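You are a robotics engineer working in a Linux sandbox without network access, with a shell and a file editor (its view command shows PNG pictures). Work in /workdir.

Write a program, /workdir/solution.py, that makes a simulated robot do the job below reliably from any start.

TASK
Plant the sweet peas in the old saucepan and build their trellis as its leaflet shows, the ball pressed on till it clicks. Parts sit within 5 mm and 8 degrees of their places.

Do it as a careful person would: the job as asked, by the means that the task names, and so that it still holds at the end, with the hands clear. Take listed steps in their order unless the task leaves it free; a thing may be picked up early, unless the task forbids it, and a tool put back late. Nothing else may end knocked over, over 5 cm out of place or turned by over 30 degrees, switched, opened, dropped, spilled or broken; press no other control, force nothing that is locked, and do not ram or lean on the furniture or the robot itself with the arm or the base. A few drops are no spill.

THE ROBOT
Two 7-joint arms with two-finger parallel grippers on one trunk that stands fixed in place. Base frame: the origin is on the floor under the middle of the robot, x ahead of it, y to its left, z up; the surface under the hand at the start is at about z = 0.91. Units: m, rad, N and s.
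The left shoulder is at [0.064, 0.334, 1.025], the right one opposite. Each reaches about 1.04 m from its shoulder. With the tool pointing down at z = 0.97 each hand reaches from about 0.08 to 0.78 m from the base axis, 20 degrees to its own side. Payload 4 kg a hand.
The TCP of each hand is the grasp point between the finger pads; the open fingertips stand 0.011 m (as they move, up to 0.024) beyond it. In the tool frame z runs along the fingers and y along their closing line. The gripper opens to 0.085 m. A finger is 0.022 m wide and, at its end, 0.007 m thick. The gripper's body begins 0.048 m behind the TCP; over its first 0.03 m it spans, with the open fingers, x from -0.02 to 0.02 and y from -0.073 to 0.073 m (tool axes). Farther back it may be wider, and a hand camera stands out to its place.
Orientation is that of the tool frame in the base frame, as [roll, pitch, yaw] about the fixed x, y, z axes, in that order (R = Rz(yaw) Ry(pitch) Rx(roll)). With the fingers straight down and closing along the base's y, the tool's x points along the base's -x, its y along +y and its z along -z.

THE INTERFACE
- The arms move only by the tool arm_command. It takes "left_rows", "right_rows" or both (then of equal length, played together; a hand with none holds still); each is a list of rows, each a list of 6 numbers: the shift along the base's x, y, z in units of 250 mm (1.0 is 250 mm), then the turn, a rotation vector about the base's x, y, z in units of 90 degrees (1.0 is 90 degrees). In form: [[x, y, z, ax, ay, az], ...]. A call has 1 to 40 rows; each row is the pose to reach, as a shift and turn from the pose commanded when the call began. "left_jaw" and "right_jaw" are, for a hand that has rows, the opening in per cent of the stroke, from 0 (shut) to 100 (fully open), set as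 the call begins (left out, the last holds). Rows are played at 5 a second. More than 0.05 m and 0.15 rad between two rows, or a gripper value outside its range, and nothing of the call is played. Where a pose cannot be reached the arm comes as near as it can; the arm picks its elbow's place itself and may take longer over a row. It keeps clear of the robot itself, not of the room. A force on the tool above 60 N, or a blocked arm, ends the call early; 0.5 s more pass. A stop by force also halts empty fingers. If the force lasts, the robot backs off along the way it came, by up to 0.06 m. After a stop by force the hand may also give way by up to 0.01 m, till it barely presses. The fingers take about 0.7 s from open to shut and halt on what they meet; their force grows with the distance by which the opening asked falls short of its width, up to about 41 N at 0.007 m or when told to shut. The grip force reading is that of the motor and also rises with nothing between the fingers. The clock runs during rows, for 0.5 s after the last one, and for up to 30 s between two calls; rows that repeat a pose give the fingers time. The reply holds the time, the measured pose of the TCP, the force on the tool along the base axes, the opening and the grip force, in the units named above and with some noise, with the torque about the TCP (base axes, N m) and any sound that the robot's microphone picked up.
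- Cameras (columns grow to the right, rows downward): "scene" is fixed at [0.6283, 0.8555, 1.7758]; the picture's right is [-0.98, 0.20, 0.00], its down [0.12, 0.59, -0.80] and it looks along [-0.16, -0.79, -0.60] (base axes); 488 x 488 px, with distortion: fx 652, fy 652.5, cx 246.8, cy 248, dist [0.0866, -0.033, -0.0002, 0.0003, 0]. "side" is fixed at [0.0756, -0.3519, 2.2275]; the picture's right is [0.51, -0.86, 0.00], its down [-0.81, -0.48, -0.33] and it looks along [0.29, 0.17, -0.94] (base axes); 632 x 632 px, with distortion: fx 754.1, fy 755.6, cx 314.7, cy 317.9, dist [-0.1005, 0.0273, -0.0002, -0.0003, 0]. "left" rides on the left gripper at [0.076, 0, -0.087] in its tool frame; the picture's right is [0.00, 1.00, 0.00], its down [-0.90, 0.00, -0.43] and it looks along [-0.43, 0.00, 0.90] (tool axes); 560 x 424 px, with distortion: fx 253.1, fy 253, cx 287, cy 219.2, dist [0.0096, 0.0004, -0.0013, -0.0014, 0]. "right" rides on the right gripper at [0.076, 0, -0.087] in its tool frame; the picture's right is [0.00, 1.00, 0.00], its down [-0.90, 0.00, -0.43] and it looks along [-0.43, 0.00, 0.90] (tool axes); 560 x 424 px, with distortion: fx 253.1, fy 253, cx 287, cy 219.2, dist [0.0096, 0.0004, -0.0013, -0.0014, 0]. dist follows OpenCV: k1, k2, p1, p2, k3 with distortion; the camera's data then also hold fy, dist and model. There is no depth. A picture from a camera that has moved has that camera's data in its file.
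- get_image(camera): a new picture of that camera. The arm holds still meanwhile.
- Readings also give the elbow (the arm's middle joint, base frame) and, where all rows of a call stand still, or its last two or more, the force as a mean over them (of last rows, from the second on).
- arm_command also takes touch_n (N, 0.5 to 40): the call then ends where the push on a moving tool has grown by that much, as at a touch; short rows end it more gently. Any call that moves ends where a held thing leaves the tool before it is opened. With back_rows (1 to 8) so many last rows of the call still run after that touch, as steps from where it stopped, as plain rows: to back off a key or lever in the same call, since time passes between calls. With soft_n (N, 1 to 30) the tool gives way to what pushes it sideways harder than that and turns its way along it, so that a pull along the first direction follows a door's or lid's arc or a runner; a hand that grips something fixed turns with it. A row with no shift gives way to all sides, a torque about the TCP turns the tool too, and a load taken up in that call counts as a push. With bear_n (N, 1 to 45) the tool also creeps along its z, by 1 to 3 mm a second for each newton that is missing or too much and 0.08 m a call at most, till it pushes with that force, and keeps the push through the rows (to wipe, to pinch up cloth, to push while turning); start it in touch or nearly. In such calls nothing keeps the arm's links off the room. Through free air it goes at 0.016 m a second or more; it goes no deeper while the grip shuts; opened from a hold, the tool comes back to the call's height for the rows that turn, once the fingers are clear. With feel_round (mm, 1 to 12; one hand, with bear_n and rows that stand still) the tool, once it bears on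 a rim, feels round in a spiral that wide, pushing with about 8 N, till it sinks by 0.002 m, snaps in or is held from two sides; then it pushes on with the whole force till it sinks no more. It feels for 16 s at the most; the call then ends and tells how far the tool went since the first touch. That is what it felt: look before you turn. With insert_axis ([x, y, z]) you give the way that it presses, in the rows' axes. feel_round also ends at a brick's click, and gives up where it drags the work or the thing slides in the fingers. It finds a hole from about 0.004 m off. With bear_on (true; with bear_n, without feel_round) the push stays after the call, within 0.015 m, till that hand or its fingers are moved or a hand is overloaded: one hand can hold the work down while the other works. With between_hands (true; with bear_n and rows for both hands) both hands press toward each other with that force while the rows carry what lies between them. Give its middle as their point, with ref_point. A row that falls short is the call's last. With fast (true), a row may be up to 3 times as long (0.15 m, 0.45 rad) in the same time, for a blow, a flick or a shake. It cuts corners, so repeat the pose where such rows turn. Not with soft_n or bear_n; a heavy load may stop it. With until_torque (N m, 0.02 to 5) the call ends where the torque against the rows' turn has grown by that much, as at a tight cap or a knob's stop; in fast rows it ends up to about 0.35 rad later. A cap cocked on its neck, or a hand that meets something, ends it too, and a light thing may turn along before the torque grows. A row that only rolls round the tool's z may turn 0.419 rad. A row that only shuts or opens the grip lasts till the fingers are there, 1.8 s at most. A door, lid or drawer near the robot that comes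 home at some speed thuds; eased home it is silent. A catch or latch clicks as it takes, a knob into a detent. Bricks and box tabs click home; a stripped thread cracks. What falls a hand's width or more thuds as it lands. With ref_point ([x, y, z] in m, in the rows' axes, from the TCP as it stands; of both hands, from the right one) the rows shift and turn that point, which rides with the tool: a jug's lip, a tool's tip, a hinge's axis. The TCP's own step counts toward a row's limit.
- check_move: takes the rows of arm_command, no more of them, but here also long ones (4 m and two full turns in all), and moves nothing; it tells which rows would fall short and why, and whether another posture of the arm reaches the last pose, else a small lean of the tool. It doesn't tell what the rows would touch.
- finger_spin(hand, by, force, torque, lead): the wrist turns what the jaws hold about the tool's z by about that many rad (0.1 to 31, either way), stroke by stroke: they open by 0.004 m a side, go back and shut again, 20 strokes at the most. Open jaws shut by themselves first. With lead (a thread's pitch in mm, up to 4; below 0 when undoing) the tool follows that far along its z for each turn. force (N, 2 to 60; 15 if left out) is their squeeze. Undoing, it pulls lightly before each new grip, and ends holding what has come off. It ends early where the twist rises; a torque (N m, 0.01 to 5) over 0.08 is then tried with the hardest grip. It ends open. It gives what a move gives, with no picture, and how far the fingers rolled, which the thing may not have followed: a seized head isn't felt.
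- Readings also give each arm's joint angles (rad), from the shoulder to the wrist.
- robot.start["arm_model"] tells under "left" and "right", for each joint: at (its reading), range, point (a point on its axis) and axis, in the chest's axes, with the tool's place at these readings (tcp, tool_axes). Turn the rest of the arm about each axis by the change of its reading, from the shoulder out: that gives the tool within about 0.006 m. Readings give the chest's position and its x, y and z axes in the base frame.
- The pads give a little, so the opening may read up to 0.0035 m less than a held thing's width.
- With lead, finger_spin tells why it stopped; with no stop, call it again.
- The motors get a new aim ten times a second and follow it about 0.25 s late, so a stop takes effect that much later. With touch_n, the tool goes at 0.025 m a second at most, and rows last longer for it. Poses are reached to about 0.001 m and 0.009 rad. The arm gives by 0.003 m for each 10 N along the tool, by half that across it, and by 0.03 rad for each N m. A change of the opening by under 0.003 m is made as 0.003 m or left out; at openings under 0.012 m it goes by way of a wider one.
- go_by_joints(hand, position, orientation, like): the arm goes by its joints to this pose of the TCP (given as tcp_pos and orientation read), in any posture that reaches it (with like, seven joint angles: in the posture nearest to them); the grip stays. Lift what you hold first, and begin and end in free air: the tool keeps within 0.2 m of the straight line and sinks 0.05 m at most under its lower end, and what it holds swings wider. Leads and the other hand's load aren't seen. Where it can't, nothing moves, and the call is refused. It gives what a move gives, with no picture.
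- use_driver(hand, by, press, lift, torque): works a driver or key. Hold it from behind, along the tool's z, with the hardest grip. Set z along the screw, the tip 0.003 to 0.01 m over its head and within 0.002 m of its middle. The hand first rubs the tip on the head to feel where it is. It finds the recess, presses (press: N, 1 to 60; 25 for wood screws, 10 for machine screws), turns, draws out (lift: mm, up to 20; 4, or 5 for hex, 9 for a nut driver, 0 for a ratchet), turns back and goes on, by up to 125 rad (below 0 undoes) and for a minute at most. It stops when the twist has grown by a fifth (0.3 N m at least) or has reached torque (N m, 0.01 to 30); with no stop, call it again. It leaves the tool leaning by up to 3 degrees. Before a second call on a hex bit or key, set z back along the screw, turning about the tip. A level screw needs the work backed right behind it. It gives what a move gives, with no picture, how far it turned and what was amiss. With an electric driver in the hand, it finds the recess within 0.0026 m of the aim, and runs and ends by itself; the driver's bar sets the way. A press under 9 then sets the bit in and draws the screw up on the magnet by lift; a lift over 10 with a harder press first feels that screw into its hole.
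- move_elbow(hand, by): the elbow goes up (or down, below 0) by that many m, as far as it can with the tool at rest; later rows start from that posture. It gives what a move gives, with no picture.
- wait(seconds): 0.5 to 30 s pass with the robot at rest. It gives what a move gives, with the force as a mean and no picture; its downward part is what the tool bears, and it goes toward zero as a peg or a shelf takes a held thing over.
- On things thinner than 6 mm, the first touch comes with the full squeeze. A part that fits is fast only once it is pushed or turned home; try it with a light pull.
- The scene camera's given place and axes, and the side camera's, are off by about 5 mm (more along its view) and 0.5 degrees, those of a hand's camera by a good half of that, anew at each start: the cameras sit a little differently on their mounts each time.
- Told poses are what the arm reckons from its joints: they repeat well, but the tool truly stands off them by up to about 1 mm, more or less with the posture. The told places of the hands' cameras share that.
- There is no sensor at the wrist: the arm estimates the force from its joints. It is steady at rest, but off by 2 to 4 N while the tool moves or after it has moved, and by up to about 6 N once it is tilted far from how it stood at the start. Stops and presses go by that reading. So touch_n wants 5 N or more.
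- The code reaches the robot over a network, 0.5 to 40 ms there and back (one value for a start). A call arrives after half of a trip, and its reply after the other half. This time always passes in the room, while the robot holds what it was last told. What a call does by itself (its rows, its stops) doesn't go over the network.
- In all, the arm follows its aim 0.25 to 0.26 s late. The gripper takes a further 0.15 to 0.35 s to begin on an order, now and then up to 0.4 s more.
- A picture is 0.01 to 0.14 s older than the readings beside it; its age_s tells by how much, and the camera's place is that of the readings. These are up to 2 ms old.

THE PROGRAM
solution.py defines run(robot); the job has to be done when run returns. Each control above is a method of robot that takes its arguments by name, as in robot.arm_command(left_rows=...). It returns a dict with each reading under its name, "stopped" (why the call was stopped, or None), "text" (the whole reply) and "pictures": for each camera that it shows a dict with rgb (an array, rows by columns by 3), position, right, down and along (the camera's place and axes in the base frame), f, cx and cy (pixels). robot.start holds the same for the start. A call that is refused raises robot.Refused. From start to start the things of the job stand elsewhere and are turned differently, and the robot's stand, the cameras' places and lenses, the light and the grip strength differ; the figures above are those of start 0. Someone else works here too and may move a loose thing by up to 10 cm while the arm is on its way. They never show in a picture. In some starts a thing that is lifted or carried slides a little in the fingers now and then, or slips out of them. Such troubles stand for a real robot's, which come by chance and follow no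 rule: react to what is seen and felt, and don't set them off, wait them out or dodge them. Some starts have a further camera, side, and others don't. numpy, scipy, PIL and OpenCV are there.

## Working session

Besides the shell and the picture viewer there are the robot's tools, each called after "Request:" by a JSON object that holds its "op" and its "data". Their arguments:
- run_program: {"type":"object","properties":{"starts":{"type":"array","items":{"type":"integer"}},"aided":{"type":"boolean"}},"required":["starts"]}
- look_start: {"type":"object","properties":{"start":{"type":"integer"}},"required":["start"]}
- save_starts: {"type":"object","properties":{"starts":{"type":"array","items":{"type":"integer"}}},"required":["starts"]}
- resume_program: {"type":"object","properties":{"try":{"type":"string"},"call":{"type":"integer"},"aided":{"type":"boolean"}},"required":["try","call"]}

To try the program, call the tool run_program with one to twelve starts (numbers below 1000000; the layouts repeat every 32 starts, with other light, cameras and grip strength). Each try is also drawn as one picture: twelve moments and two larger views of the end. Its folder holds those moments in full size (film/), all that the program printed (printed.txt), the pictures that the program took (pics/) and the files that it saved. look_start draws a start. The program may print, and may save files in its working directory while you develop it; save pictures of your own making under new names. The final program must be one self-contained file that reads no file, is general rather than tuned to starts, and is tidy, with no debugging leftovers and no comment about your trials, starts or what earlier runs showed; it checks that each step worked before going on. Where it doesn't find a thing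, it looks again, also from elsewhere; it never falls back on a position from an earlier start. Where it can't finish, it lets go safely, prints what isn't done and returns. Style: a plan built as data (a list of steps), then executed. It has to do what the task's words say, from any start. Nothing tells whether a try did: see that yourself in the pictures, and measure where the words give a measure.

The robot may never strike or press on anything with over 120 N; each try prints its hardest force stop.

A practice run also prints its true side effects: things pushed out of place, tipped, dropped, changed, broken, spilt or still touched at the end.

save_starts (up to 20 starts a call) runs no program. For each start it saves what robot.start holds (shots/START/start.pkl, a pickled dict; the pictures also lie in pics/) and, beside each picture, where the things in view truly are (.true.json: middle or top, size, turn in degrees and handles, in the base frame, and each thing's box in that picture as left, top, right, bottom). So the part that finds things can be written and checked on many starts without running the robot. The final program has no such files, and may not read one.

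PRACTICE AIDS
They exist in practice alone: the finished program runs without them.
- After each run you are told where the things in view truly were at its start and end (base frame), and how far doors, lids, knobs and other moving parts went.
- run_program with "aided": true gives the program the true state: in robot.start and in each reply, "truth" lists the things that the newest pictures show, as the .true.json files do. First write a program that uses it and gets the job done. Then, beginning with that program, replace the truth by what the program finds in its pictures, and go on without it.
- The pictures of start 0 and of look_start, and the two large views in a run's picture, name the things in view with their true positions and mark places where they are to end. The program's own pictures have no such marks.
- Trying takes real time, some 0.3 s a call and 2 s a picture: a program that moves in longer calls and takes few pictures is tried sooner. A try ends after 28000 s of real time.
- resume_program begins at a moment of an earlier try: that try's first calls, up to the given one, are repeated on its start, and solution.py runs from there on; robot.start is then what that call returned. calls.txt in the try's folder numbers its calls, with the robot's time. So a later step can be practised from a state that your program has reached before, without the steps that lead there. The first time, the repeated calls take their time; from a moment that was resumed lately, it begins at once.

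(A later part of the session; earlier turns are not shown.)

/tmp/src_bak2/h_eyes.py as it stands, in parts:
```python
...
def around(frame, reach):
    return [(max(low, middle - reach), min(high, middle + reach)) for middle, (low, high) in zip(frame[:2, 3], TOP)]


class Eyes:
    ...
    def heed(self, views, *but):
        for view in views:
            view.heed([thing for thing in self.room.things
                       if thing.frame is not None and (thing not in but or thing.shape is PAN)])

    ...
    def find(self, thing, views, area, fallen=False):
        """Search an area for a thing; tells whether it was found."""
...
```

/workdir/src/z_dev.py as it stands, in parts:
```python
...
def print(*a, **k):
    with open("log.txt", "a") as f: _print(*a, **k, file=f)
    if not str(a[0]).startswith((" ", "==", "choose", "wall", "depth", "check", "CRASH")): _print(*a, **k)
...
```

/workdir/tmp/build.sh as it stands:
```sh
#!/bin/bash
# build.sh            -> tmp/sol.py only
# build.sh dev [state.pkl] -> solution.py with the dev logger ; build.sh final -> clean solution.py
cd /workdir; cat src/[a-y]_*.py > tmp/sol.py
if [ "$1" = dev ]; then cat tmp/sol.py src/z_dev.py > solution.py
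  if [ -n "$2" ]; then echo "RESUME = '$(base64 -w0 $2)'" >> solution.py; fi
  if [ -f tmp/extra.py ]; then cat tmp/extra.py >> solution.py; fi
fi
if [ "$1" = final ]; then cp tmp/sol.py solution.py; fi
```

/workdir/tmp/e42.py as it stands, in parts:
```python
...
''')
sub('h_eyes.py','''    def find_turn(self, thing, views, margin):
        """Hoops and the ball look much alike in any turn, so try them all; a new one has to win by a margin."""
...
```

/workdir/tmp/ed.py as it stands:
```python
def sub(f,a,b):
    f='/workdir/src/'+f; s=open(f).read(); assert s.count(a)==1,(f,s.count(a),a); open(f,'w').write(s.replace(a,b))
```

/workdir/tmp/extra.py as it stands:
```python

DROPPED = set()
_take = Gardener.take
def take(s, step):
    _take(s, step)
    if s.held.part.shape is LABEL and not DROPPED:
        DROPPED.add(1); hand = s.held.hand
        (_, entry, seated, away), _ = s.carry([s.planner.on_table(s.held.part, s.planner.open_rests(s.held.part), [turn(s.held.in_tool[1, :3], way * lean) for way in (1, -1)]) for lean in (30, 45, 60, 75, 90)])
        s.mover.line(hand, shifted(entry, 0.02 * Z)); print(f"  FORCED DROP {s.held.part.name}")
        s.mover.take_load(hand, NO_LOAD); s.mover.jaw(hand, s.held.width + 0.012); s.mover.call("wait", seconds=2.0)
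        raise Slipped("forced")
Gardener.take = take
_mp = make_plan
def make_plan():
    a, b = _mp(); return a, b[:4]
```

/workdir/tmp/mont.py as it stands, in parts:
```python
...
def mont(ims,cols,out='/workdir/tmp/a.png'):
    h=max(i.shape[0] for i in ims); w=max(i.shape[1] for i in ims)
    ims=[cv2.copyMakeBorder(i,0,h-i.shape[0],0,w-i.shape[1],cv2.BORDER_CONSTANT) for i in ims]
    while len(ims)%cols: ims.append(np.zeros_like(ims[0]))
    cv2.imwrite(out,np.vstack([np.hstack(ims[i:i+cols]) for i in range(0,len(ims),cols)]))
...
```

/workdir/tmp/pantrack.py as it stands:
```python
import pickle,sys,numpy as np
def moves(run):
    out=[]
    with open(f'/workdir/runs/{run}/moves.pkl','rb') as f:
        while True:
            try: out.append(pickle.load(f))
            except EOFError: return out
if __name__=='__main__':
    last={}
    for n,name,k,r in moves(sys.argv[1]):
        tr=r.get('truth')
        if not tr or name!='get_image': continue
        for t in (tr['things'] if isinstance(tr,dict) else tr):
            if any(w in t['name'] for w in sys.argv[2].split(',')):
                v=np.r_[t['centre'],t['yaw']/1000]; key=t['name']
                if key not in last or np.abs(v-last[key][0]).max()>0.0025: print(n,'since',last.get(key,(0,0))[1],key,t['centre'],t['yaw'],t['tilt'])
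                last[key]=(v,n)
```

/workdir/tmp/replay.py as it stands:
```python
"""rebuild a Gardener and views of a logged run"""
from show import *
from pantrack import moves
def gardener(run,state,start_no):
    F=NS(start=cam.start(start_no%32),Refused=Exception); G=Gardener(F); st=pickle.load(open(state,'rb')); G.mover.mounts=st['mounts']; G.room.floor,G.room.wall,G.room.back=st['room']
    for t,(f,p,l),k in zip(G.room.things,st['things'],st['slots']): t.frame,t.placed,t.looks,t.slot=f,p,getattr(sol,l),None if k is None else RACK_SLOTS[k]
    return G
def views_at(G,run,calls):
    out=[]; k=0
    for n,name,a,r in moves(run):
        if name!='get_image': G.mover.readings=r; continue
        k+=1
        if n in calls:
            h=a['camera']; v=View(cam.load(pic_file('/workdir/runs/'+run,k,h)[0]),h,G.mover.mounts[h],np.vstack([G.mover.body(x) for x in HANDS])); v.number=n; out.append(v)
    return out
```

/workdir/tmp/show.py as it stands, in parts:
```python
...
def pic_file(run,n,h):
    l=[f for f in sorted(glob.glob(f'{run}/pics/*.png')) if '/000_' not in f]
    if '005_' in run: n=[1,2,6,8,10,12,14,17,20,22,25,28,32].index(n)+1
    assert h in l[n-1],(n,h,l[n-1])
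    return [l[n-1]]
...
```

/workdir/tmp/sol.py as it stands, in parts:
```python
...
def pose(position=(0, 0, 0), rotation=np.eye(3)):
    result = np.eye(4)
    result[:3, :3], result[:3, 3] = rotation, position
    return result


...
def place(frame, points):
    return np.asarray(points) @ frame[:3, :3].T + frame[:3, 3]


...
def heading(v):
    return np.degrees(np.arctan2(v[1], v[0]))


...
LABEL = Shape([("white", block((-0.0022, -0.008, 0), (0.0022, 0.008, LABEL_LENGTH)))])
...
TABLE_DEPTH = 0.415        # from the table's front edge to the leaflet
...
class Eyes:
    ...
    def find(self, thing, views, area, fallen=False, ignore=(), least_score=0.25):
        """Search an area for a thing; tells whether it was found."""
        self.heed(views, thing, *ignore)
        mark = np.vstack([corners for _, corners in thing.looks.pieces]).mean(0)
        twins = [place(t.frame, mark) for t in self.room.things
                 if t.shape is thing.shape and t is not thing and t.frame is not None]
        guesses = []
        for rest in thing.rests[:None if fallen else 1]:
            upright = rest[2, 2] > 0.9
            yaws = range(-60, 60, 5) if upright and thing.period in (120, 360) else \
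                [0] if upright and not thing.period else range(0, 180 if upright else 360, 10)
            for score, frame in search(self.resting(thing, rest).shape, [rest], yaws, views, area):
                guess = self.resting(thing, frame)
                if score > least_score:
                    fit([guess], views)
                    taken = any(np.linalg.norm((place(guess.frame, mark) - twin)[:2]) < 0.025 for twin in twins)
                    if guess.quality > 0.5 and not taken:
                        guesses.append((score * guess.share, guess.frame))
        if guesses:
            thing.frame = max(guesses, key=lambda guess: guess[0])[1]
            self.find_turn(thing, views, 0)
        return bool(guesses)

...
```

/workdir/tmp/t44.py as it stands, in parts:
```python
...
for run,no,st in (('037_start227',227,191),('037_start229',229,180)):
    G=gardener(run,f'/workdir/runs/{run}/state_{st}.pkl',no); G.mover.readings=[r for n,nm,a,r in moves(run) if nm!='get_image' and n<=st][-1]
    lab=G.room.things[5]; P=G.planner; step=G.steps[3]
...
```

Request:
{"op": "run_program", "data": {"starts": [227,229,233,226,231,237], "aided": true}}

```text
start 227: the program ran to its end; ended at 417 s after 276 calls; force stops 0; side effects: none; picture: runs/040_start227/film.png
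truly, at the start (base frame, m): old red saucepan middle [0.502, -0.125, 0.962], turned -90.0 degrees; white trellis hoop middle [0.422, -0.47, 0.918], turned -4.0 degrees; sweet pea seedling middle [0.351, -0.118, 0.951], turned -86.0 degrees; blue trellis hoop middle [0.61, -0.015, 0.918], turned -85.0 degrees; sweet pea seedling middle [0.327, -0.217, 0.951], turned -157.0 degrees; beaded cane middle [0.592, -0.47, 1.06], turned -69.0 degrees; sweet pea label middle [0.61, -0.516, 0.962], turned -69.0 degrees; sweet pea seedling middle [0.36, -0.3, 0.951], turned -1.0 degrees; beaded cane middle [0.575, -0.423, 1.06], turned -69.0 degrees; beaded cane middle [0.557, -0.376, 1.06], turned -69.0 degrees; green trellis dome middle [0.447, 0.062, 0.948], turned -81.0 degrees; yellow ball finial middle [0.471, -0.323, 0.925], turned -20.0 degrees; cane rack middle [0.583, -0.446, 0.93], turned -69.0 degrees; small pink saucer middle [0.652, 0.23, 0.919], turned -90.0 degrees; bare succulent middle [0.772, 0.17, 0.945], turned -90.0 degrees; trellis leaflet middle [0.816, -0.16, 1.043], turned -90.0 degrees
truly, at the end (base frame, m): old red saucepan middle [0.502, -0.125, 0.962], turned -90.0 degrees; white trellis hoop middle [0.422, -0.47, 0.918], turned -4.0 degrees; sweet pea seedling middle [0.523, -0.155, 0.991], turned -104.0 degrees; blue trellis hoop middle [0.61, -0.015, 0.918], turned -85.0 degrees; sweet pea seedling middle [0.521, -0.225, 0.991], turned -169.0 degrees; beaded cane middle [0.592, -0.47, 1.06], turned -69.0 degrees; sweet pea label middle [0.438, -0.226, 0.997], turned -91.0 degrees; sweet pea seedling middle [0.464, -0.191, 0.991], turned 10.0 degrees; beaded cane middle [0.574, -0.423, 1.06], turned -69.0 degrees; beaded cane middle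 [0.556, -0.376, 1.06], turned -69.0 degrees; green trellis dome middle [0.447, 0.062, 0.948], turned -81.0 degrees; yellow ball finial middle [0.471, -0.323, 0.925], turned -20.0 degrees; cane rack middle [0.583, -0.446, 0.93], turned -69.0 degrees; trellis leaflet middle [0.816, -0.16, 1.043], turned -90.0 degrees
The label has slipped out of the fingers.
Step 'stand the label in its slot': the label has slid in the fingers.
All steps are done.

start 229: the program ran to its end; ended at 395 s after 250 calls; force stops 0; side effects: none; picture: runs/040_start229/film.png
truly, at the start (base frame, m): old red saucepan middle [0.452, -0.025, 0.962], turned -90.0 degrees; white trellis hoop middle [0.312, -0.413, 0.918], turned 140.0 degrees; sweet pea seedling middle [0.317, -0.019, 0.951], turned -56.0 degrees; blue trellis hoop middle [0.545, 0.13, 0.918], turned -92.0 degrees; sweet pea seedling middle [0.433, -0.223, 0.951], turned -115.0 degrees; beaded cane middle [0.544, -0.367, 1.06], turned -97.0 degrees; sweet pea label middle [0.538, -0.417, 0.962], turned -97.0 degrees; sweet pea seedling middle [0.279, -0.164, 0.951], turned 176.0 degrees; beaded cane middle [0.55, -0.318, 1.06], turned -97.0 degrees; beaded cane middle [0.556, -0.268, 1.06], turned -97.0 degrees; green trellis dome middle [0.338, 0.099, 0.948], turned -89.0 degrees; yellow ball finial middle [0.453, -0.29, 0.925], turned -161.0 degrees; cane rack middle [0.547, -0.343, 0.93], turned -97.0 degrees; small pink saucer middle [0.602, 0.33, 0.919], turned -90.0 degrees
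truly, at the end (base frame, m): old red saucepan middle [0.452, -0.025, 0.962], turned -90.0 degrees; white trellis hoop middle [0.312, -0.413, 0.918], turned 140.0 degrees; sweet pea seedling middle [0.472, -0.124, 0.991], turned -76.0 degrees; blue trellis hoop middle [0.545, 0.13, 0.918], turned -92.0 degrees; sweet pea seedling middle [0.473, -0.057, 0.991], turned -93.0 degrees; beaded cane middle [0.544, -0.367, 1.06], turned -97.0 degrees; sweet pea label middle [0.338, -0.247, 0.912], turned -150.0 degrees; sweet pea seedling middle [0.412, -0.088, 0.991], turned 173.0 degrees; beaded cane middle [0.55, -0.318, 1.06], turned -97.0 degrees; beaded cane middle [0.556, -0.268, 1.06], turned -97.0 degrees; green trellis dome middle [0.338, 0.099, 0.948], turned -89.0 degrees; yellow ball finial middle [0.453, -0.29, 0.925], turned -161.0 degrees; trellis leaflet middle [0.766, -0.06, 1.043], turned -90.0 degrees; cane rack middle [0.547, -0.342, 0.93], turned -97.0 degrees; bare succulent middle [0.722, 0.27, 0.945], turned -90.0 degrees; small pink saucer middle [0.602, 0.33, 0.919], turned -90.0 degrees
The label has slipped out of the fingers.
Step 'stand the label in its slot': the fingers did not close on the label.
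Step 'stand the label in its slot': the fingers did not close on the label.
Step 'stand the label in its slot': the fingers did not close on the label.
Step 'stand the label in its slot': the fingers did not close on the label.
Giving up: step 'stand the label in its slot' keeps failing.
Not done: stand the label in its slot.

start 233: the program ran to its end; ended at 393 s after 259 calls; force stops 0; side effects: none; picture: runs/040_start233/film.png
truly, at the start (base frame, m): old red saucepan middle [0.552, -0.028, 0.962], turned -93.0 degrees; white trellis hoop middle [0.4, -0.377, 0.918], turned 38.0 degrees; sweet pea seedling middle [0.342, -0.021, 0.951], turned -107.0 degrees; blue trellis hoop middle [0.603, 0.167, 0.918], turned -90.0 degrees; sweet pea seedling middle [0.373, -0.201, 0.951], turned 26.0 degrees; beaded cane middle [0.582, -0.371, 1.06], turned -82.0 degrees; sweet pea label middle [0.588, -0.42, 0.962], turned -82.0 degrees; sweet pea seedling middle [0.359, -0.115, 0.951], turned 103.0 degrees; beaded cane middle [0.575, -0.321, 1.06], turned -82.0 degrees; beaded cane middle [0.568, -0.272, 1.06], turned -82.0 degrees; green trellis dome middle [0.401, 0.137, 0.948], turned -86.0 degrees; yellow ball finial middle [0.441, -0.236, 0.925], turned 34.0 degrees; cane rack middle [0.578, -0.346, 0.93], turned -82.0 degrees
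truly, at the end (base frame, m): old red saucepan middle [0.552, -0.028, 0.962], turned -93.0 degrees; white trellis hoop middle [0.4, -0.377, 0.918], turned 38.0 degrees; sweet pea seedling middle [0.507, -0.093, 0.991], turned -127.0 degrees; blue trellis hoop middle [0.603, 0.167, 0.918], turned -90.0 degrees; sweet pea seedling middle [0.567, -0.128, 0.991], turned 27.0 degrees; beaded cane middle [0.582, -0.371, 1.06], turned -82.0 degrees; sweet pea label middle [0.483, -0.126, 0.997], turned 87.0 degrees; sweet pea seedling middle [0.57, -0.059, 0.991], turned 99.0 degrees; beaded cane middle [0.575, -0.321, 1.06], turned -82.0 degrees; beaded cane middle [0.568, -0.272, 1.06], turned -82.0 degrees; green trellis dome middle [0.401, 0.137, 0.948], turned -86.0 degrees; yellow ball finial middle [0.441, -0.236, 0.925], turned 34.0 degrees; cane rack middle [0.578, -0.346, 0.93], turned -82.0 degrees; trellis leaflet middle [0.816, -0.06, 1.043], turned -90.0 degrees
The label has slipped out of the fingers.
All steps are done.

start 226: the program ran to its end; ended at 369 s after 244 calls; force stops 0; side effects: none; picture: runs/040_start226/film.png
truly, at the start (base frame, m): old red saucepan middle [0.468, -0.031, 0.962], turned -92.0 degrees; white trellis hoop middle [0.357, -0.374, 0.918], turned -70.0 degrees; sweet pea seedling middle [0.618, -0.161, 0.951], turned -65.0 degrees; blue trellis hoop middle [0.564, 0.101, 0.918], turned -106.0 degrees; sweet pea seedling middle [0.297, -0.08, 0.951], turned -115.0 degrees; beaded cane middle [0.537, -0.377, 1.06], turned -90.0 degrees; sweet pea label middle [0.537, -0.427, 0.962], turned -90.0 degrees; sweet pea seedling middle [0.3, -0.202, 0.951], turned -102.0 degrees; beaded cane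 middle [0.538, -0.327, 1.06], turned -90.0 degrees; beaded cane middle [0.538, -0.277, 1.06], turned -90.0 degrees; green trellis dome middle [0.356, 0.114, 0.948], turned -91.0 degrees; yellow ball finial middle [0.409, -0.24, 0.925], turned 96.0 degrees; cane rack middle [0.537, -0.352, 0.93], turned -90.0 degrees; trellis leaflet middle [0.766, -0.06, 1.043], turned -90.0 degrees; small pink saucer middle [0.602, 0.33, 0.919], turned -90.0 degrees
truly, at the end (base frame, m): old red saucepan middle [0.468, -0.031, 0.962], turned -92.0 degrees; white trellis hoop middle [0.357, -0.374, 0.918], turned -70.0 degrees; sweet pea seedling middle [0.486, -0.06, 0.991], turned -42.0 degrees; blue trellis hoop middle [0.564, 0.101, 0.918], turned -106.0 degrees; sweet pea seedling middle [0.485, -0.13, 0.991], turned -144.0 degrees; beaded cane middle [0.537, -0.377, 1.06], turned -90.0 degrees; sweet pea label middle [0.401, -0.13, 0.997], turned 88.0 degrees; sweet pea seedling middle [0.424, -0.093, 0.991], turned -93.0 degrees; beaded cane middle [0.538, -0.327, 1.06], turned -90.0 degrees; beaded cane middle [0.538, -0.277, 1.06], turned -90.0 degrees; green trellis dome middle [0.356, 0.114, 0.948], turned -91.0 degrees; yellow ball finial middle [0.409, -0.24, 0.925], turned 96.0 degrees; cane rack middle [0.537, -0.352, 0.93], turned -90.0 degrees; small pink saucer middle [0.602, 0.33, 0.919], turned -90.0 degrees; trellis leaflet middle [0.766, -0.06, 1.043], turned -90.0 degrees
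The label has slipped out of the fingers.
All steps are done.

start 231: the program ran to its end; ended at 406 s after 263 calls; force stops 0; side effects: none; picture: runs/040_start231/film.png
truly, at the start (base frame, m): old red saucepan middle [0.452, -0.075, 0.962], turned -90.0 degrees; white trellis hoop middle [0.37, -0.473, 0.918], turned -152.0 degrees; sweet pea seedling middle [0.262, -0.102, 0.951], turned 3.0 degrees; blue trellis hoop middle [0.533, 0.095, 0.918], turned -93.0 degrees; sweet pea seedling middle [0.318, -0.198, 0.951], turned 66.0 degrees; beaded cane middle [0.543, -0.433, 1.06], turned -102.0 degrees; sweet pea label middle [0.532, -0.481, 0.962], turned -102.0 degrees; sweet pea seedling middle [0.445, -0.326, 0.951], turned -46.0 degrees; beaded cane middle [0.553, -0.384, 1.06], turned -102.0 degrees; beaded cane middle [0.564, -0.335, 1.06], turned -102.0 degrees; green trellis dome middle [0.365, 0.106, 0.948], turned -103.0 degrees; yellow ball finial middle [0.581, -0.119, 0.925], turned 66.0 degrees; cane rack middle [0.548, -0.408, 0.93], turned -102.0 degrees; trellis leaflet middle [0.766, -0.11, 1.043], turned -90.0 degrees; small pink saucer middle [0.602, 0.28, 0.919], turned -90.0 degrees; bare succulent middle [0.722, 0.22, 0.945], turned -90.0 degrees
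truly, at the end (base frame, m): old red saucepan middle [0.452, -0.075, 0.962], turned -90.0 degrees; white trellis hoop middle [0.37, -0.473, 0.918], turned -152.0 degrees; sweet pea seedling middle [0.412, -0.139, 0.991], turned -14.0 degrees; blue trellis hoop middle [0.533, 0.095, 0.918], turned -93.0 degrees; sweet pea seedling middle [0.472, -0.105, 0.991], turned 76.0 degrees; beaded cane middle [0.543, -0.433, 1.06], turned -102.0 degrees; sweet pea label middle [0.338, -0.297, 0.912], turned -150.0 degrees; sweet pea seedling middle [0.471, -0.175, 0.991], turned -19.0 degrees; beaded cane middle [0.553, -0.384, 1.06], turned -102.0 degrees; beaded cane middle [0.564, -0.335, 1.06], turned -102.0 degrees; green trellis dome middle [0.365, 0.106, 0.948], turned -103.0 degrees; yellow ball finial middle [0.581, -0.119, 0.925], turned 66.0 degrees; small pink saucer middle [0.602, 0.28, 0.919], turned -90.0 degrees; bare succulent middle [0.722, 0.22, 0.945], turned -90.0 degrees; pink teacup middle [0.726, 0.313, 0.936], turned -130.0 degrees; cane rack middle [0.548, -0.408, 0.93], turned -102.0 degrees
The label has slipped out of the fingers.
Step 'stand the label in its slot': the fingers did not close on the label.
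Step 'stand the label in its slot': the fingers did not close on the label.
Step 'stand the label in its slot': the fingers did not close on the label.
Step 'stand the label in its slot': the fingers did not close on the label.
Giving up: step 'stand the label in its slot' keeps failing.
Not done: stand the label in its slot.

start 237: the program ran to its end; ended at 338 s after 232 calls; force stops 0; side effects: none; picture: runs/040_start237/film.png
truly, at the start (base frame, m): old red saucepan middle [0.452, -0.025, 0.962], turned -90.0 degrees; white trellis hoop middle [0.337, -0.381, 0.918], turned 130.0 degrees; sweet pea seedling middle [0.318, -0.013, 0.951], turned -100.0 degrees; blue trellis hoop middle [0.571, 0.116, 0.918], turned -92.0 degrees; sweet pea seedling middle [0.589, -0.173, 0.951], turned 146.0 degrees; beaded cane middle [0.539, -0.362, 1.06], turned -100.0 degrees; sweet pea label middle [0.53, -0.411, 0.962], turned -100.0 degrees; sweet pea seedling middle [0.336, -0.23, 0.951], turned 1.0 degrees; beaded cane middle [0.548, -0.313, 1.06], turned -100.0 degrees; beaded cane middle [0.556, -0.263, 1.06], turned -100.0 degrees; green trellis dome middle [0.392, 0.16, 0.948], turned -100.0 degrees; yellow ball finial middle [0.312, -0.137, 0.925], turned -46.0 degrees; trellis leaflet middle [0.766, -0.06, 1.043], turned -90.0 degrees; cane rack middle [0.543, -0.337, 0.93], turned -100.0 degrees; small pink saucer middle [0.602, 0.33, 0.919], turned -90.0 degrees; bare succulent middle [0.722, 0.27, 0.945], turned -90.0 degrees
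truly, at the end (base frame, m): old red saucepan middle [0.452, -0.024, 0.962], turned -90.0 degrees; white trellis hoop middle [0.337, -0.381, 0.918], turned 130.0 degrees; sweet pea seedling middle [0.473, -0.056, 0.991], turned -118.0 degrees; blue trellis hoop middle [0.571, 0.116, 0.918], turned -92.0 degrees; sweet pea seedling middle [0.472, -0.121, 0.991], turned 166.0 degrees; beaded cane middle [0.539, -0.362, 1.06], turned -100.0 degrees; sweet pea label middle [0.388, -0.125, 0.998], turned -90.0 degrees; sweet pea seedling middle [0.413, -0.088, 0.991], turned 14.0 degrees; beaded cane middle [0.547, -0.313, 1.06], turned -100.0 degrees; beaded cane middle [0.556, -0.263, 1.06], turned -100.0 degrees; green trellis dome middle [0.392, 0.16, 0.948], turned -100.0 degrees; yellow ball finial middle [0.312, -0.137, 0.925], turned -46.0 degrees; cane rack middle [0.543, -0.337, 0.93], turned -100.0 degrees; small pink saucer middle [0.602, 0.33, 0.919], turned -90.0 degrees; trellis leaflet middle [0.766, -0.06, 1.043], turned -90.0 degrees; bare succulent middle [0.722, 0.27, 0.945], turned -90.0 degrees
The label has slipped out of the fingers.
All steps are done.
```

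```bash
cd /workdir/runs; for s in 229 231; do sed -n '/FORCED/,$p' 040_start$s/log.txt | cut -c1-170 | head -34; echo; done
```

```text
  FORCED DROP label
  #168 t232 r arm jaw=33 p[ 0.3433 -0.2832  0.994 ] F[-0.6  1.2  1.4] w0.0275 g0  
The label has slipped out of the fingers.
  #171 t237 r arm jaw=27 p[ 0.3433 -0.2831  0.995 ] F[-0.1  0.8  1.1] w0.0229 g0  
  #172 t238 r arm touch=8 p[ 0.3433 -0.2831  0.995 ] F[-0.2  0.9  1.2] w0.0229 g0  
  fit 181_confirm_68: LABEL [9.6 -8.7 0.0|0.0 0.0 -0.0] 117/117,67/67,77/77
   False label: err[-0.3 0.2 -0.0] true z[0.91, 0.915] tilt 90 yaw 48.0 (mine 43.6)
== label done at call 181 t 251 cpu 44
choose label right aside True leeway 0 w 0.016 tilt 75 az 0 above 0 at [ 0.3204 -0.2288  0.9122]
  #182 t258 r arm jaw=35 p[ 0.33   -0.193   1.1592] F[-1.7 -0.8  1.9] w0.0300 g0  
  fit 186_confirm_69: LABEL [0.3 0.2 -0.0|-0.1 -0.1 -0.0] 168/168
  #188 t268 r arm touch=8 p[ 0.3824 -0.2843  0.9368] F[-0.6 -1.7  2.5] w0.0296 g0  
  #189 t270 r arm jaw=0 p[ 0.3824 -0.2843  0.9368] F[-0.6 -1.6  2.6] w0.0160 g40  
  #202 t310 r arm touch=6 p[ 0.3193 -0.216   0.9368] F[-2.4 -0.5  2.6] w0.0160 g41 stopped in row 7 (right hand): TOUCH 
  #204 t312 r arm jaw=27 p[ 0.3192 -0.2162  0.9377] F[-2.3 -0.7  1.4] w0.0229 g0  
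  #205 t315 r arm touch=8 p[ 0.3134 -0.2048  0.981 ] F[-0.6  0.2  0. ] w0.0229 g0  
  fit 214_confirm_70: LABEL [-0.1 -2.6 -0.0|0.2 -0.2 -0.0] 27/71,68/80,110/117
   False label: err[-88.3 43.6 -0.5] true z[0.91, 0.915] tilt 90 yaw -150.0 (mine -94.2)
== label done at call 214 t 332 cpu 67
choose label right aside True leeway 0 w 0.016 tilt 75 az 0 above 0 at [ 0.2496 -0.1559  0.9118]
  #215 t340 r arm jaw=35 p[ 0.3608 -0.1727  1.1254] F[-1.6  1.5  1.2] w0.0296 g0  
  fit 220_confirm_71: LABEL [0.1 0.0 -0.0|0.1 0.0 -0.1] 141/167
  #222 t349 r arm touch=8 p[ 0.2486 -0.2395  0.9367] F[-1.4 -1.   2. ] w0.0296 g0  
  #223 t351 r arm jaw=0 p[ 0.2486 -0.2396  0.9368] F[-1.4 -1.   2. ] w0.0000 g33  
  #224 t352 r arm jaw=35 p[ 0.2486 -0.2396  0.9368] F[-1.4 -1.1  2. ] w0.0300 g0  
Step 'stand the label in its slot': the fingers did not close on the label.
choose label right aside True leeway 0 w 0.016 tilt 75 az 0 above 0 at [ 0.2497 -0.1559  0.9118]
  #226 t359 r arm jaw=35 p[ 0.2501 -0.2513  0.9801] F[-1.9  0.1  1.1] w0.0300 g0  
  fit 228_confirm_72: LABEL [-0.4 0.0 -0.0|-0.0 -0.0 0.2] 143/167
  #230 t363 r arm touch=8 p[ 0.2486 -0.2398  0.9374] F[-0.7  0.1  2.9] w0.0300 g0  
  #231 t364 r arm jaw=0 p[ 0.2484 -0.2396  0.9374] F[-1.  -0.1  3.1] w0.0000 g32  
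  #232 t366 r arm jaw=35 p[ 0.2484 -0.2396  0.9374] F[-1.1 -0.1  3.1] w0.0300 g0  
Step 'stand the label in its slot': the fingers did not close on the label.
choose label right aside True leeway 0 w 0.016 tilt 75 az 0 above 0 at [ 0.2493 -0.1559  0.9118]

  FORCED DROP label
  #172 t251 r arm jaw=33 p[ 0.3431 -0.3334  0.9933] F[ 2.6  0.9 -0.1] w0.0280 g0  
The label has slipped out of the fingers.
  #175 t255 r arm jaw=27 p[ 0.343  -0.3334  0.9947] F[2.8 1.3 0.2] w0.0228 g0  
  #176 t256 r arm touch=8 p[ 0.343  -0.3334  0.9947] F[2.9 1.1 0.2] w0.0228 g0  
  #184 t267 l go_  p[0.3726 0.123  1.0877] F[-1.   1.9 -2.2] w0.0852 g0  qerr 0.22
  fit 194_confirm_56: LABEL [4.3 -4.9 0.0|-0.0 -0.1 0.0] 116/116,69/69,69/69
   False label: err[-0.5 0.3 -0.0] true z[0.91, 0.915] tilt 90 yaw 42.0 (mine -102.4)
== label done at call 194 t 284 cpu 46
choose label right aside True leeway 0 w 0.016 tilt 75 az 0 above 0 at [ 0.3189 -0.2721  0.9122]
  #195 t292 r arm jaw=35 p[ 0.3301 -0.1412  1.1247] F[ 1.4 -1.7  1.9] w0.0300 g0  
  fit 205_confirm_57: LABEL [0.6 0.2 0.0|-0.1 -0.1 0.1] 173/173
  #207 t313 r arm touch=8 p[ 0.3757 -0.3348  0.9374] F[ 3.  -0.1  0.4] w0.0300 g0  
  #208 t314 r arm jaw=0 p[ 0.3757 -0.3348  0.9375] F[2.9 0.1 0.3] w0.0160 g30  
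  #214 t342 r arm touch=6 p[ 0.3197 -0.2643  0.9371] F[1.4 0.  2.5] w0.0160 g29 stopped in row 6 (right hand): TOUCH 
  #215 t343 r arm touch=6 p[ 0.3197 -0.2647  0.9371] F[1.2 0.  2.2] w0.0160 g30 stopped in row 1 (right hand): TOUCH 
  #217 t345 r arm jaw=27 p[ 0.3199 -0.2647  0.938 ] F[ 0.8 -0.1  1.4] w0.0228 g0  
  #218 t347 r arm touch=8 p[ 0.3135 -0.2546  0.9817] F[ 1.3 -1.9  0.3] w0.0228 g0  
  fit 227_confirm_58: LABEL [-0.0 1.3 -0.0|-0.2 -0.1 0.1] 23/57,66/79,99/115
   False label: err[-89.1 77.0 -0.5] true z[0.91, 0.915] tilt 90 yaw -150.0 (mine -133.3)
== label done at call 227 t 360 cpu 69
choose label right aside False leeway 0 w 0.016 tilt 45 az 0 above 0 at [ 0.2488 -0.2675  0.9122]
  #228 t363 r arm jaw=35 p[ 0.3021 -0.1834  1.0793] F[ 0.5 -0.5  2.3] w0.0300 g0  
  fit 233_confirm_59: LABEL [-0.8 -0.0 -0.0|-0.1 0.0 -0.4] 92/139
  #235 t373 r arm touch=8 p[ 0.2483 -0.1694  0.9347] F[0.2 0.6 0.5] w0.0300 g0  
  #236 t374 r arm jaw=0 p[ 0.2484 -0.1694  0.9347] F[-0.1  1.2  0.7] w0.0000 g24  
  #237 t376 r arm jaw=35 p[ 0.2484 -0.1694  0.9347] F[-0.1  1.   0.6] w0.0300 g0  
Step 'stand the label in its slot': the fingers did not close on the label.
choose label right aside False leeway 0 w 0.016 tilt 45 az 0 above 0 at [ 0.248  -0.2676  0.9122]
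  #239 t378 r arm jaw=35 p[ 0.2483 -0.1379  0.9667] F[ 1.5 -0.2  2.1] w0.0300 g0  
  fit 241_confirm_60: LABEL [0.3 -0.3 -0.0|-0.2 0.0 0.3] 97/139
  #243 t382 r arm touch=8 p[ 0.249  -0.1705  0.9343] F[ 0.2 -1.6  1.2] w0.0300 g0  
  #244 t384 r arm jaw=0 p[ 0.2483 -0.1701  0.9343] F[ 0.9 -1.6  1.5] w0.0000 g24  
  #245 t385 r arm jaw=35 p[ 0.2483 -0.1701  0.9343] F[ 0.7 -1.6  1.6] w0.0300 g0  
```

```bash
cd /workdir/tmp; python - <<'E'
from replay import *
run='040_start229'; k=0; ims=[]
for n,name,a,r in moves(run):
    if name=='get_image':
        k+=1
        if 204<n<=220:
            f=pic_file('/workdir/runs/'+run,k,a['camera'])[0]; im=cv2.imread(f); cv2.putText(im,str(n),(5,20),0,0.7,(0,255,255),2); ims.append(im)
mont.mont(ims,2)
E
```

```text
(no output)
```

View /workdir/tmp/a.png

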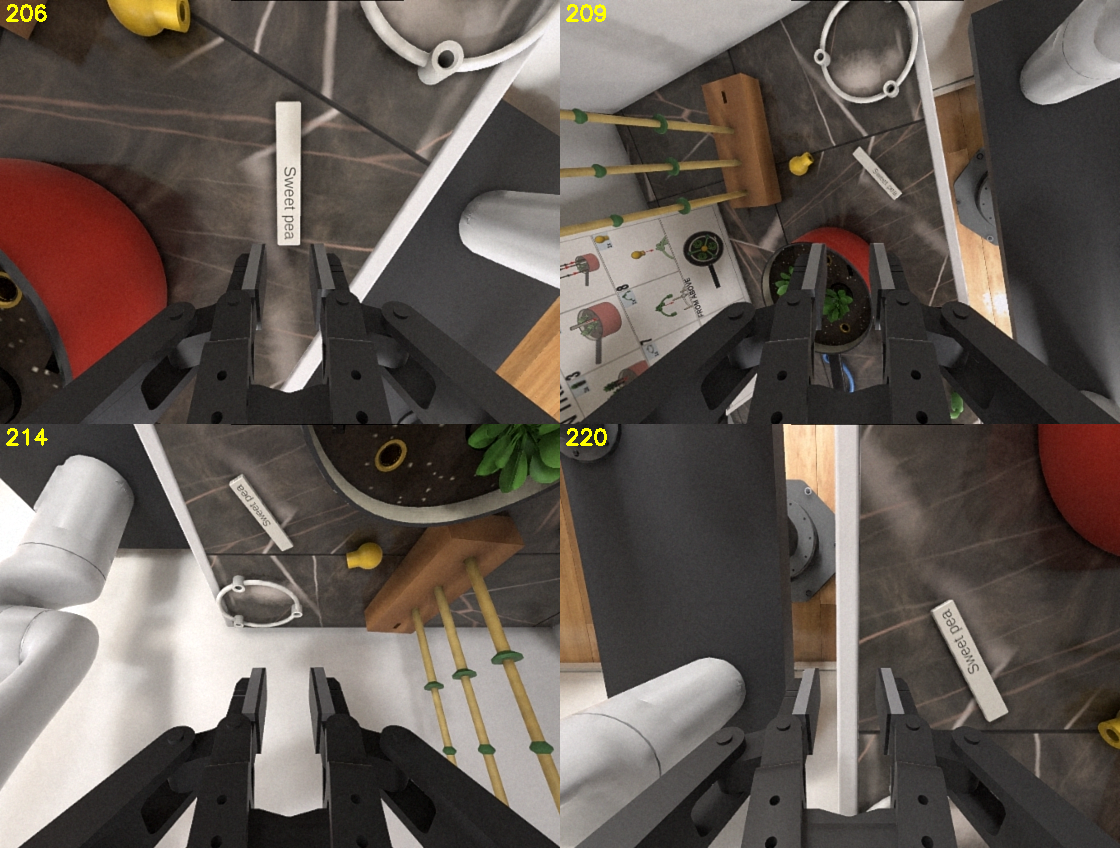

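```bash
cd /workdir/tmp; cat > e45.py <<'E'
from ed import sub
sub('h_eyes.py','''        self.heed(views, thing, *ignore)
''','''        self.heed(views, thing, *ignore)
        if thing.shape is LABEL:       # the table's white front edge looks much like it
            area = np.maximum(area[0], self.room.back - TABLE_DEPTH + np.array([0.02, 0.05])), area[1]
''')
E
python e45.py; cd ..; bash tmp/build.sh dev; cd tmp; cat > t45.py <<'E'
from replay import *
for run,no,st,calls in (('040_start229',229,214,(206,209,214)),('040_start231',231,227,range(219,228))):
    G=gardener(run,f'/workdir/runs/{run}/state_{st}.pkl',no); V=views_at(G,run,calls); lab=G.room.things[5]; lab.frame=None
    print(G.eyes.find(lab,V,around(pose((0.33,-0.26,0)),0.15),True), place(lab.frame,lab.shape.middle), heading(lab.frame[:3,2]))
E
python t45.py; grep -a "^choose\|FORCED\|== label\|^Step\|^Giving\|True label" ../runs/040_start2{27,33,26,37}/log.txt | grep -v seedling | cut -c14-170
```

```text
True [ 0.3436 -0.2578  0.9123] 120.19289771858026
True [ 0.3436 -0.307   0.9124] 119.67455882975872
tart227/log.txt:choose label right aside False leeway 0 w 0.016 tilt 56 az -20 above 0 at [ 0.6097 -0.5173  0.915 ]
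tart227/log.txt:  FORCED DROP label
tart227/log.txt:== label done at call 198 t 277 cpu 42
tart227/log.txt:choose label right aside True leeway 0 w 0.016 tilt 75 az 0 above 0 at [ 0.4085 -0.0538  0.9122]
tart227/log.txt:== label done at call 231 t 358 cpu 70
tart227/log.txt:choose label right aside False leeway 0 w 0.016 tilt 45 az 0 above 0 at [ 0.4338 -0.1172  0.9122]
tart227/log.txt:Step 'stand the label in its slot': the label has slid in the fingers.
tart227/log.txt:   True label: err[-0.8 0.1 -0.8] true z[0.95, 1.045] tilt 0 yaw -91.0 (mine -91.3)
tart227/log.txt:== label done at call 274 t 414 cpu 75
tart233/log.txt:choose label right aside False leeway 0 w 0.016 tilt 50 az -10 above 0 at [ 0.5882 -0.421   0.9151]
tart233/log.txt:  FORCED DROP label
tart233/log.txt:== label done at call 198 t 292 cpu 43
tart233/log.txt:choose label right aside True leeway 0 w 0.016 tilt 75 az 0 above 0 at [0.3926 0.0072 0.9122]
tart233/log.txt:== label done at call 225 t 352 cpu 65
tart233/log.txt:choose label right aside False leeway 0 w 0.016 tilt 65 az 0 above 0 at [0.3954 0.0302 0.9122]
tart233/log.txt:   True label: err[0.5 -0.2 -0.3] true z[0.95, 1.045] tilt 0 yaw 87.0 (mine -93.4)
tart233/log.txt:== label done at call 256 t 389 cpu 68
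tart226/log.txt:choose label right aside False leeway 0 w 0.016 tilt 44 az -10 above 0 at [ 0.5358 -0.427   0.9151]
tart226/log.txt:  FORCED DROP label
tart226/log.txt:== label done at call 181 t 257 cpu 45
tart226/log.txt:choose label right aside True leeway 0 w 0.016 tilt 65 az 0 above 0 at [ 0.3309 -0.1608  0.9122]
tart226/log.txt:== label done at call 206 t 315 cpu 66
tart226/log.txt:choose label right aside False leeway 0 w 0.016 tilt 55 az 0 above 0 at [ 0.3134 -0.1464  0.9122]
tart226/log.txt:   True label: err[-0.7 0.7 -0.1] true z[0.95, 1.045] tilt 0 yaw 88.0 (mine -92.7)
tart226/log.txt:== label done at call 242 t 364 cpu 69
tart237/log.txt:choose label right aside False leeway 0 w 0.016 tilt 38 az -5 above 0 at [ 0.5314 -0.4118  0.9151]
tart237/log.txt:  FORCED DROP label
tart237/log.txt:== label done at call 176 t 243 cpu 43
tart237/log.txt:choose label right aside True leeway 0 w 0.016 tilt 75 az 0 above 0 at [ 0.4298 -0.2187  0.9122]
tart237/log.txt:== label done at call 196 t 291 cpu 63
tart237/log.txt:choose label right aside False leeway 0 w 0.016 tilt 55 az 0 above 0 at [ 0.4553 -0.2268  0.9122]
tart237/log.txt:   True label: err[0.5 -0.3 -0.4] true z[0.95, 1.045] tilt 0 yaw -90.0 (mine -89.8)
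tart237/log.txt:== label done at call 229 t 333 cpu 66
```

Request:
{"op": "run_program", "data": {"starts": [229,231], "aided": true}}

```text
start 229: the program ran to its end; ended at 391 s after 263 calls; force stops 0; side effects: none; picture: runs/041_start229/film.png
truly, at the start (base frame, m): old red saucepan middle [0.452, -0.025, 0.962], turned -90.0 degrees; white trellis hoop middle [0.312, -0.413, 0.918], turned 140.0 degrees; sweet pea seedling middle [0.317, -0.019, 0.951], turned -56.0 degrees; blue trellis hoop middle [0.545, 0.13, 0.918], turned -92.0 degrees; sweet pea seedling middle [0.433, -0.223, 0.951], turned -115.0 degrees; beaded cane middle [0.544, -0.367, 1.06], turned -97.0 degrees; sweet pea label middle [0.538, -0.417, 0.962], turned -97.0 degrees; sweet pea seedling middle [0.279, -0.164, 0.951], turned 176.0 degrees; beaded cane middle [0.55, -0.318, 1.06], turned -97.0 degrees; beaded cane middle [0.556, -0.268, 1.06], turned -97.0 degrees; green trellis dome middle [0.338, 0.099, 0.948], turned -89.0 degrees; yellow ball finial middle [0.453, -0.29, 0.925], turned -161.0 degrees; cane rack middle [0.547, -0.343, 0.93], turned -97.0 degrees; small pink saucer middle [0.602, 0.33, 0.919], turned -90.0 degrees
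truly, at the end (base frame, m): old red saucepan middle [0.452, -0.025, 0.962], turned -90.0 degrees; white trellis hoop middle [0.312, -0.413, 0.918], turned 140.0 degrees; sweet pea seedling middle [0.472, -0.125, 0.991], turned -76.0 degrees; blue trellis hoop middle [0.545, 0.13, 0.918], turned -92.0 degrees; sweet pea seedling middle [0.473, -0.054, 0.991], turned -92.0 degrees; beaded cane middle [0.544, -0.367, 1.06], turned -97.0 degrees; sweet pea label middle [0.388, -0.126, 0.997], turned -90.0 degrees; sweet pea seedling middle [0.412, -0.089, 0.991], turned 174.0 degrees; beaded cane middle [0.55, -0.318, 1.06], turned -97.0 degrees; beaded cane middle [0.556, -0.268, 1.06], turned -97.0 degrees; green trellis dome middle [0.338, 0.099, 0.948], turned -89.0 degrees; yellow ball finial middle [0.453, -0.29, 0.925], turned -161.0 degrees; cane rack middle [0.547, -0.343, 0.93], turned -97.0 degrees; small pink saucer middle [0.602, 0.33, 0.919], turned -90.0 degrees; trellis leaflet middle [0.766, -0.06, 1.043], turned -90.0 degrees; bare succulent middle [0.722, 0.27, 0.945], turned -90.0 degrees
The label has slipped out of the fingers.
Step 'stand the label in its slot': the label has slid in the fingers.
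All steps are done.

start 231: the program ran to its end; ended at 484 s after 305 calls; force stops 0; side effects: none; picture: runs/041_start231/film.png
truly, at the start (base frame, m): old red saucepan middle [0.452, -0.075, 0.962], turned -90.0 degrees; white trellis hoop middle [0.37, -0.473, 0.918], turned -152.0 degrees; sweet pea seedling middle [0.262, -0.102, 0.951], turned 3.0 degrees; blue trellis hoop middle [0.533, 0.095, 0.918], turned -93.0 degrees; sweet pea seedling middle [0.318, -0.198, 0.951], turned 66.0 degrees; beaded cane middle [0.543, -0.433, 1.06], turned -102.0 degrees; sweet pea label middle [0.532, -0.481, 0.962], turned -102.0 degrees; sweet pea seedling middle [0.445, -0.326, 0.951], turned -46.0 degrees; beaded cane middle [0.553, -0.384, 1.06], turned -102.0 degrees; beaded cane middle [0.564, -0.335, 1.06], turned -102.0 degrees; green trellis dome middle [0.365, 0.106, 0.948], turned -103.0 degrees; yellow ball finial middle [0.581, -0.119, 0.925], turned 66.0 degrees; cane rack middle [0.548, -0.408, 0.93], turned -102.0 degrees; trellis leaflet middle [0.766, -0.11, 1.043], turned -90.0 degrees; small pink saucer middle [0.602, 0.28, 0.919], turned -90.0 degrees; bare succulent middle [0.722, 0.22, 0.945], turned -90.0 degrees
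truly, at the end (base frame, m): old red saucepan middle [0.452, -0.075, 0.962], turned -90.0 degrees; white trellis hoop middle [0.37, -0.473, 0.918], turned -152.0 degrees; sweet pea seedling middle [0.412, -0.141, 0.991], turned -14.0 degrees; blue trellis hoop middle [0.533, 0.095, 0.918], turned -93.0 degrees; sweet pea seedling middle [0.471, -0.105, 0.991], turned 77.0 degrees; beaded cane middle [0.543, -0.432, 1.06], turned -102.0 degrees; sweet pea label middle [0.388, -0.176, 0.997], turned 90.0 degrees; sweet pea seedling middle [0.471, -0.174, 0.991], turned -20.0 degrees; beaded cane middle [0.553, -0.384, 1.06], turned -102.0 degrees; beaded cane middle [0.564, -0.335, 1.06], turned -102.0 degrees; green trellis dome middle [0.365, 0.106, 0.948], turned -103.0 degrees; yellow ball finial middle [0.581, -0.119, 0.925], turned 66.0 degrees; cane rack middle [0.548, -0.408, 0.93], turned -102.0 degrees
The label has slipped out of the fingers.
The label has slipped out of the fingers.
Step 'stand the label in its slot': the label has slid in the fingers.
Step 'stand the label in its slot': the label cannot be put there as it is held.
Step 'stand the label in its slot': the label has slid in the fingers.
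All steps are done.
```

```bash
cd /workdir; rm tmp/extra.py; bash tmp/build.sh dev; tail -3 solution.py | cut -c1-100; awk 'length>120{print FILENAME": "FNR}' src/[a-y]_*.py; cat tmp/sum.py | head -40
```

```text
def run(robot):
    try: _run(Spy(robot))
    except Exception as e: print("CRASH", repr(e), [f"{f.name}:{f.lineno}" for f in traceback.extrac
"""sum.py RUNPREFIX : events of each run"""
import glob,sys,re
for r in sorted(glob.glob(f'/workdir/runs/{sys.argv[1]}_*'),key=lambda r:int(r.split('start')[1])):
    L=open(r+'/log.txt').read().splitlines(); n=0; ev=[]; t=0
    for l in L:
        m=re.search(r'#(\d+) t(\d+)',l)
        if m: n,t=m.groups()
        if not l.startswith((' ','==','choose','wall')) : ev.append(f'#{n} '+re.sub(r"^Step '[^']*': ",'',l)[:90])
        if l.startswith('choose') and ('aside True' in l or 'leeway 0.0' in l): ev.append(f'#{n} ['+' '.join(l.split()[1:9])+']')
    out=[]
    for e in ev:
        if out and out[-1].split(' ',1)[1].rstrip('+')==e.split(' ',1)[1]: out[-1]+='+'
        else: out.append(e)
    print(r.split('_')[-1],f't{t}',' | '.join(out)[:700])
```

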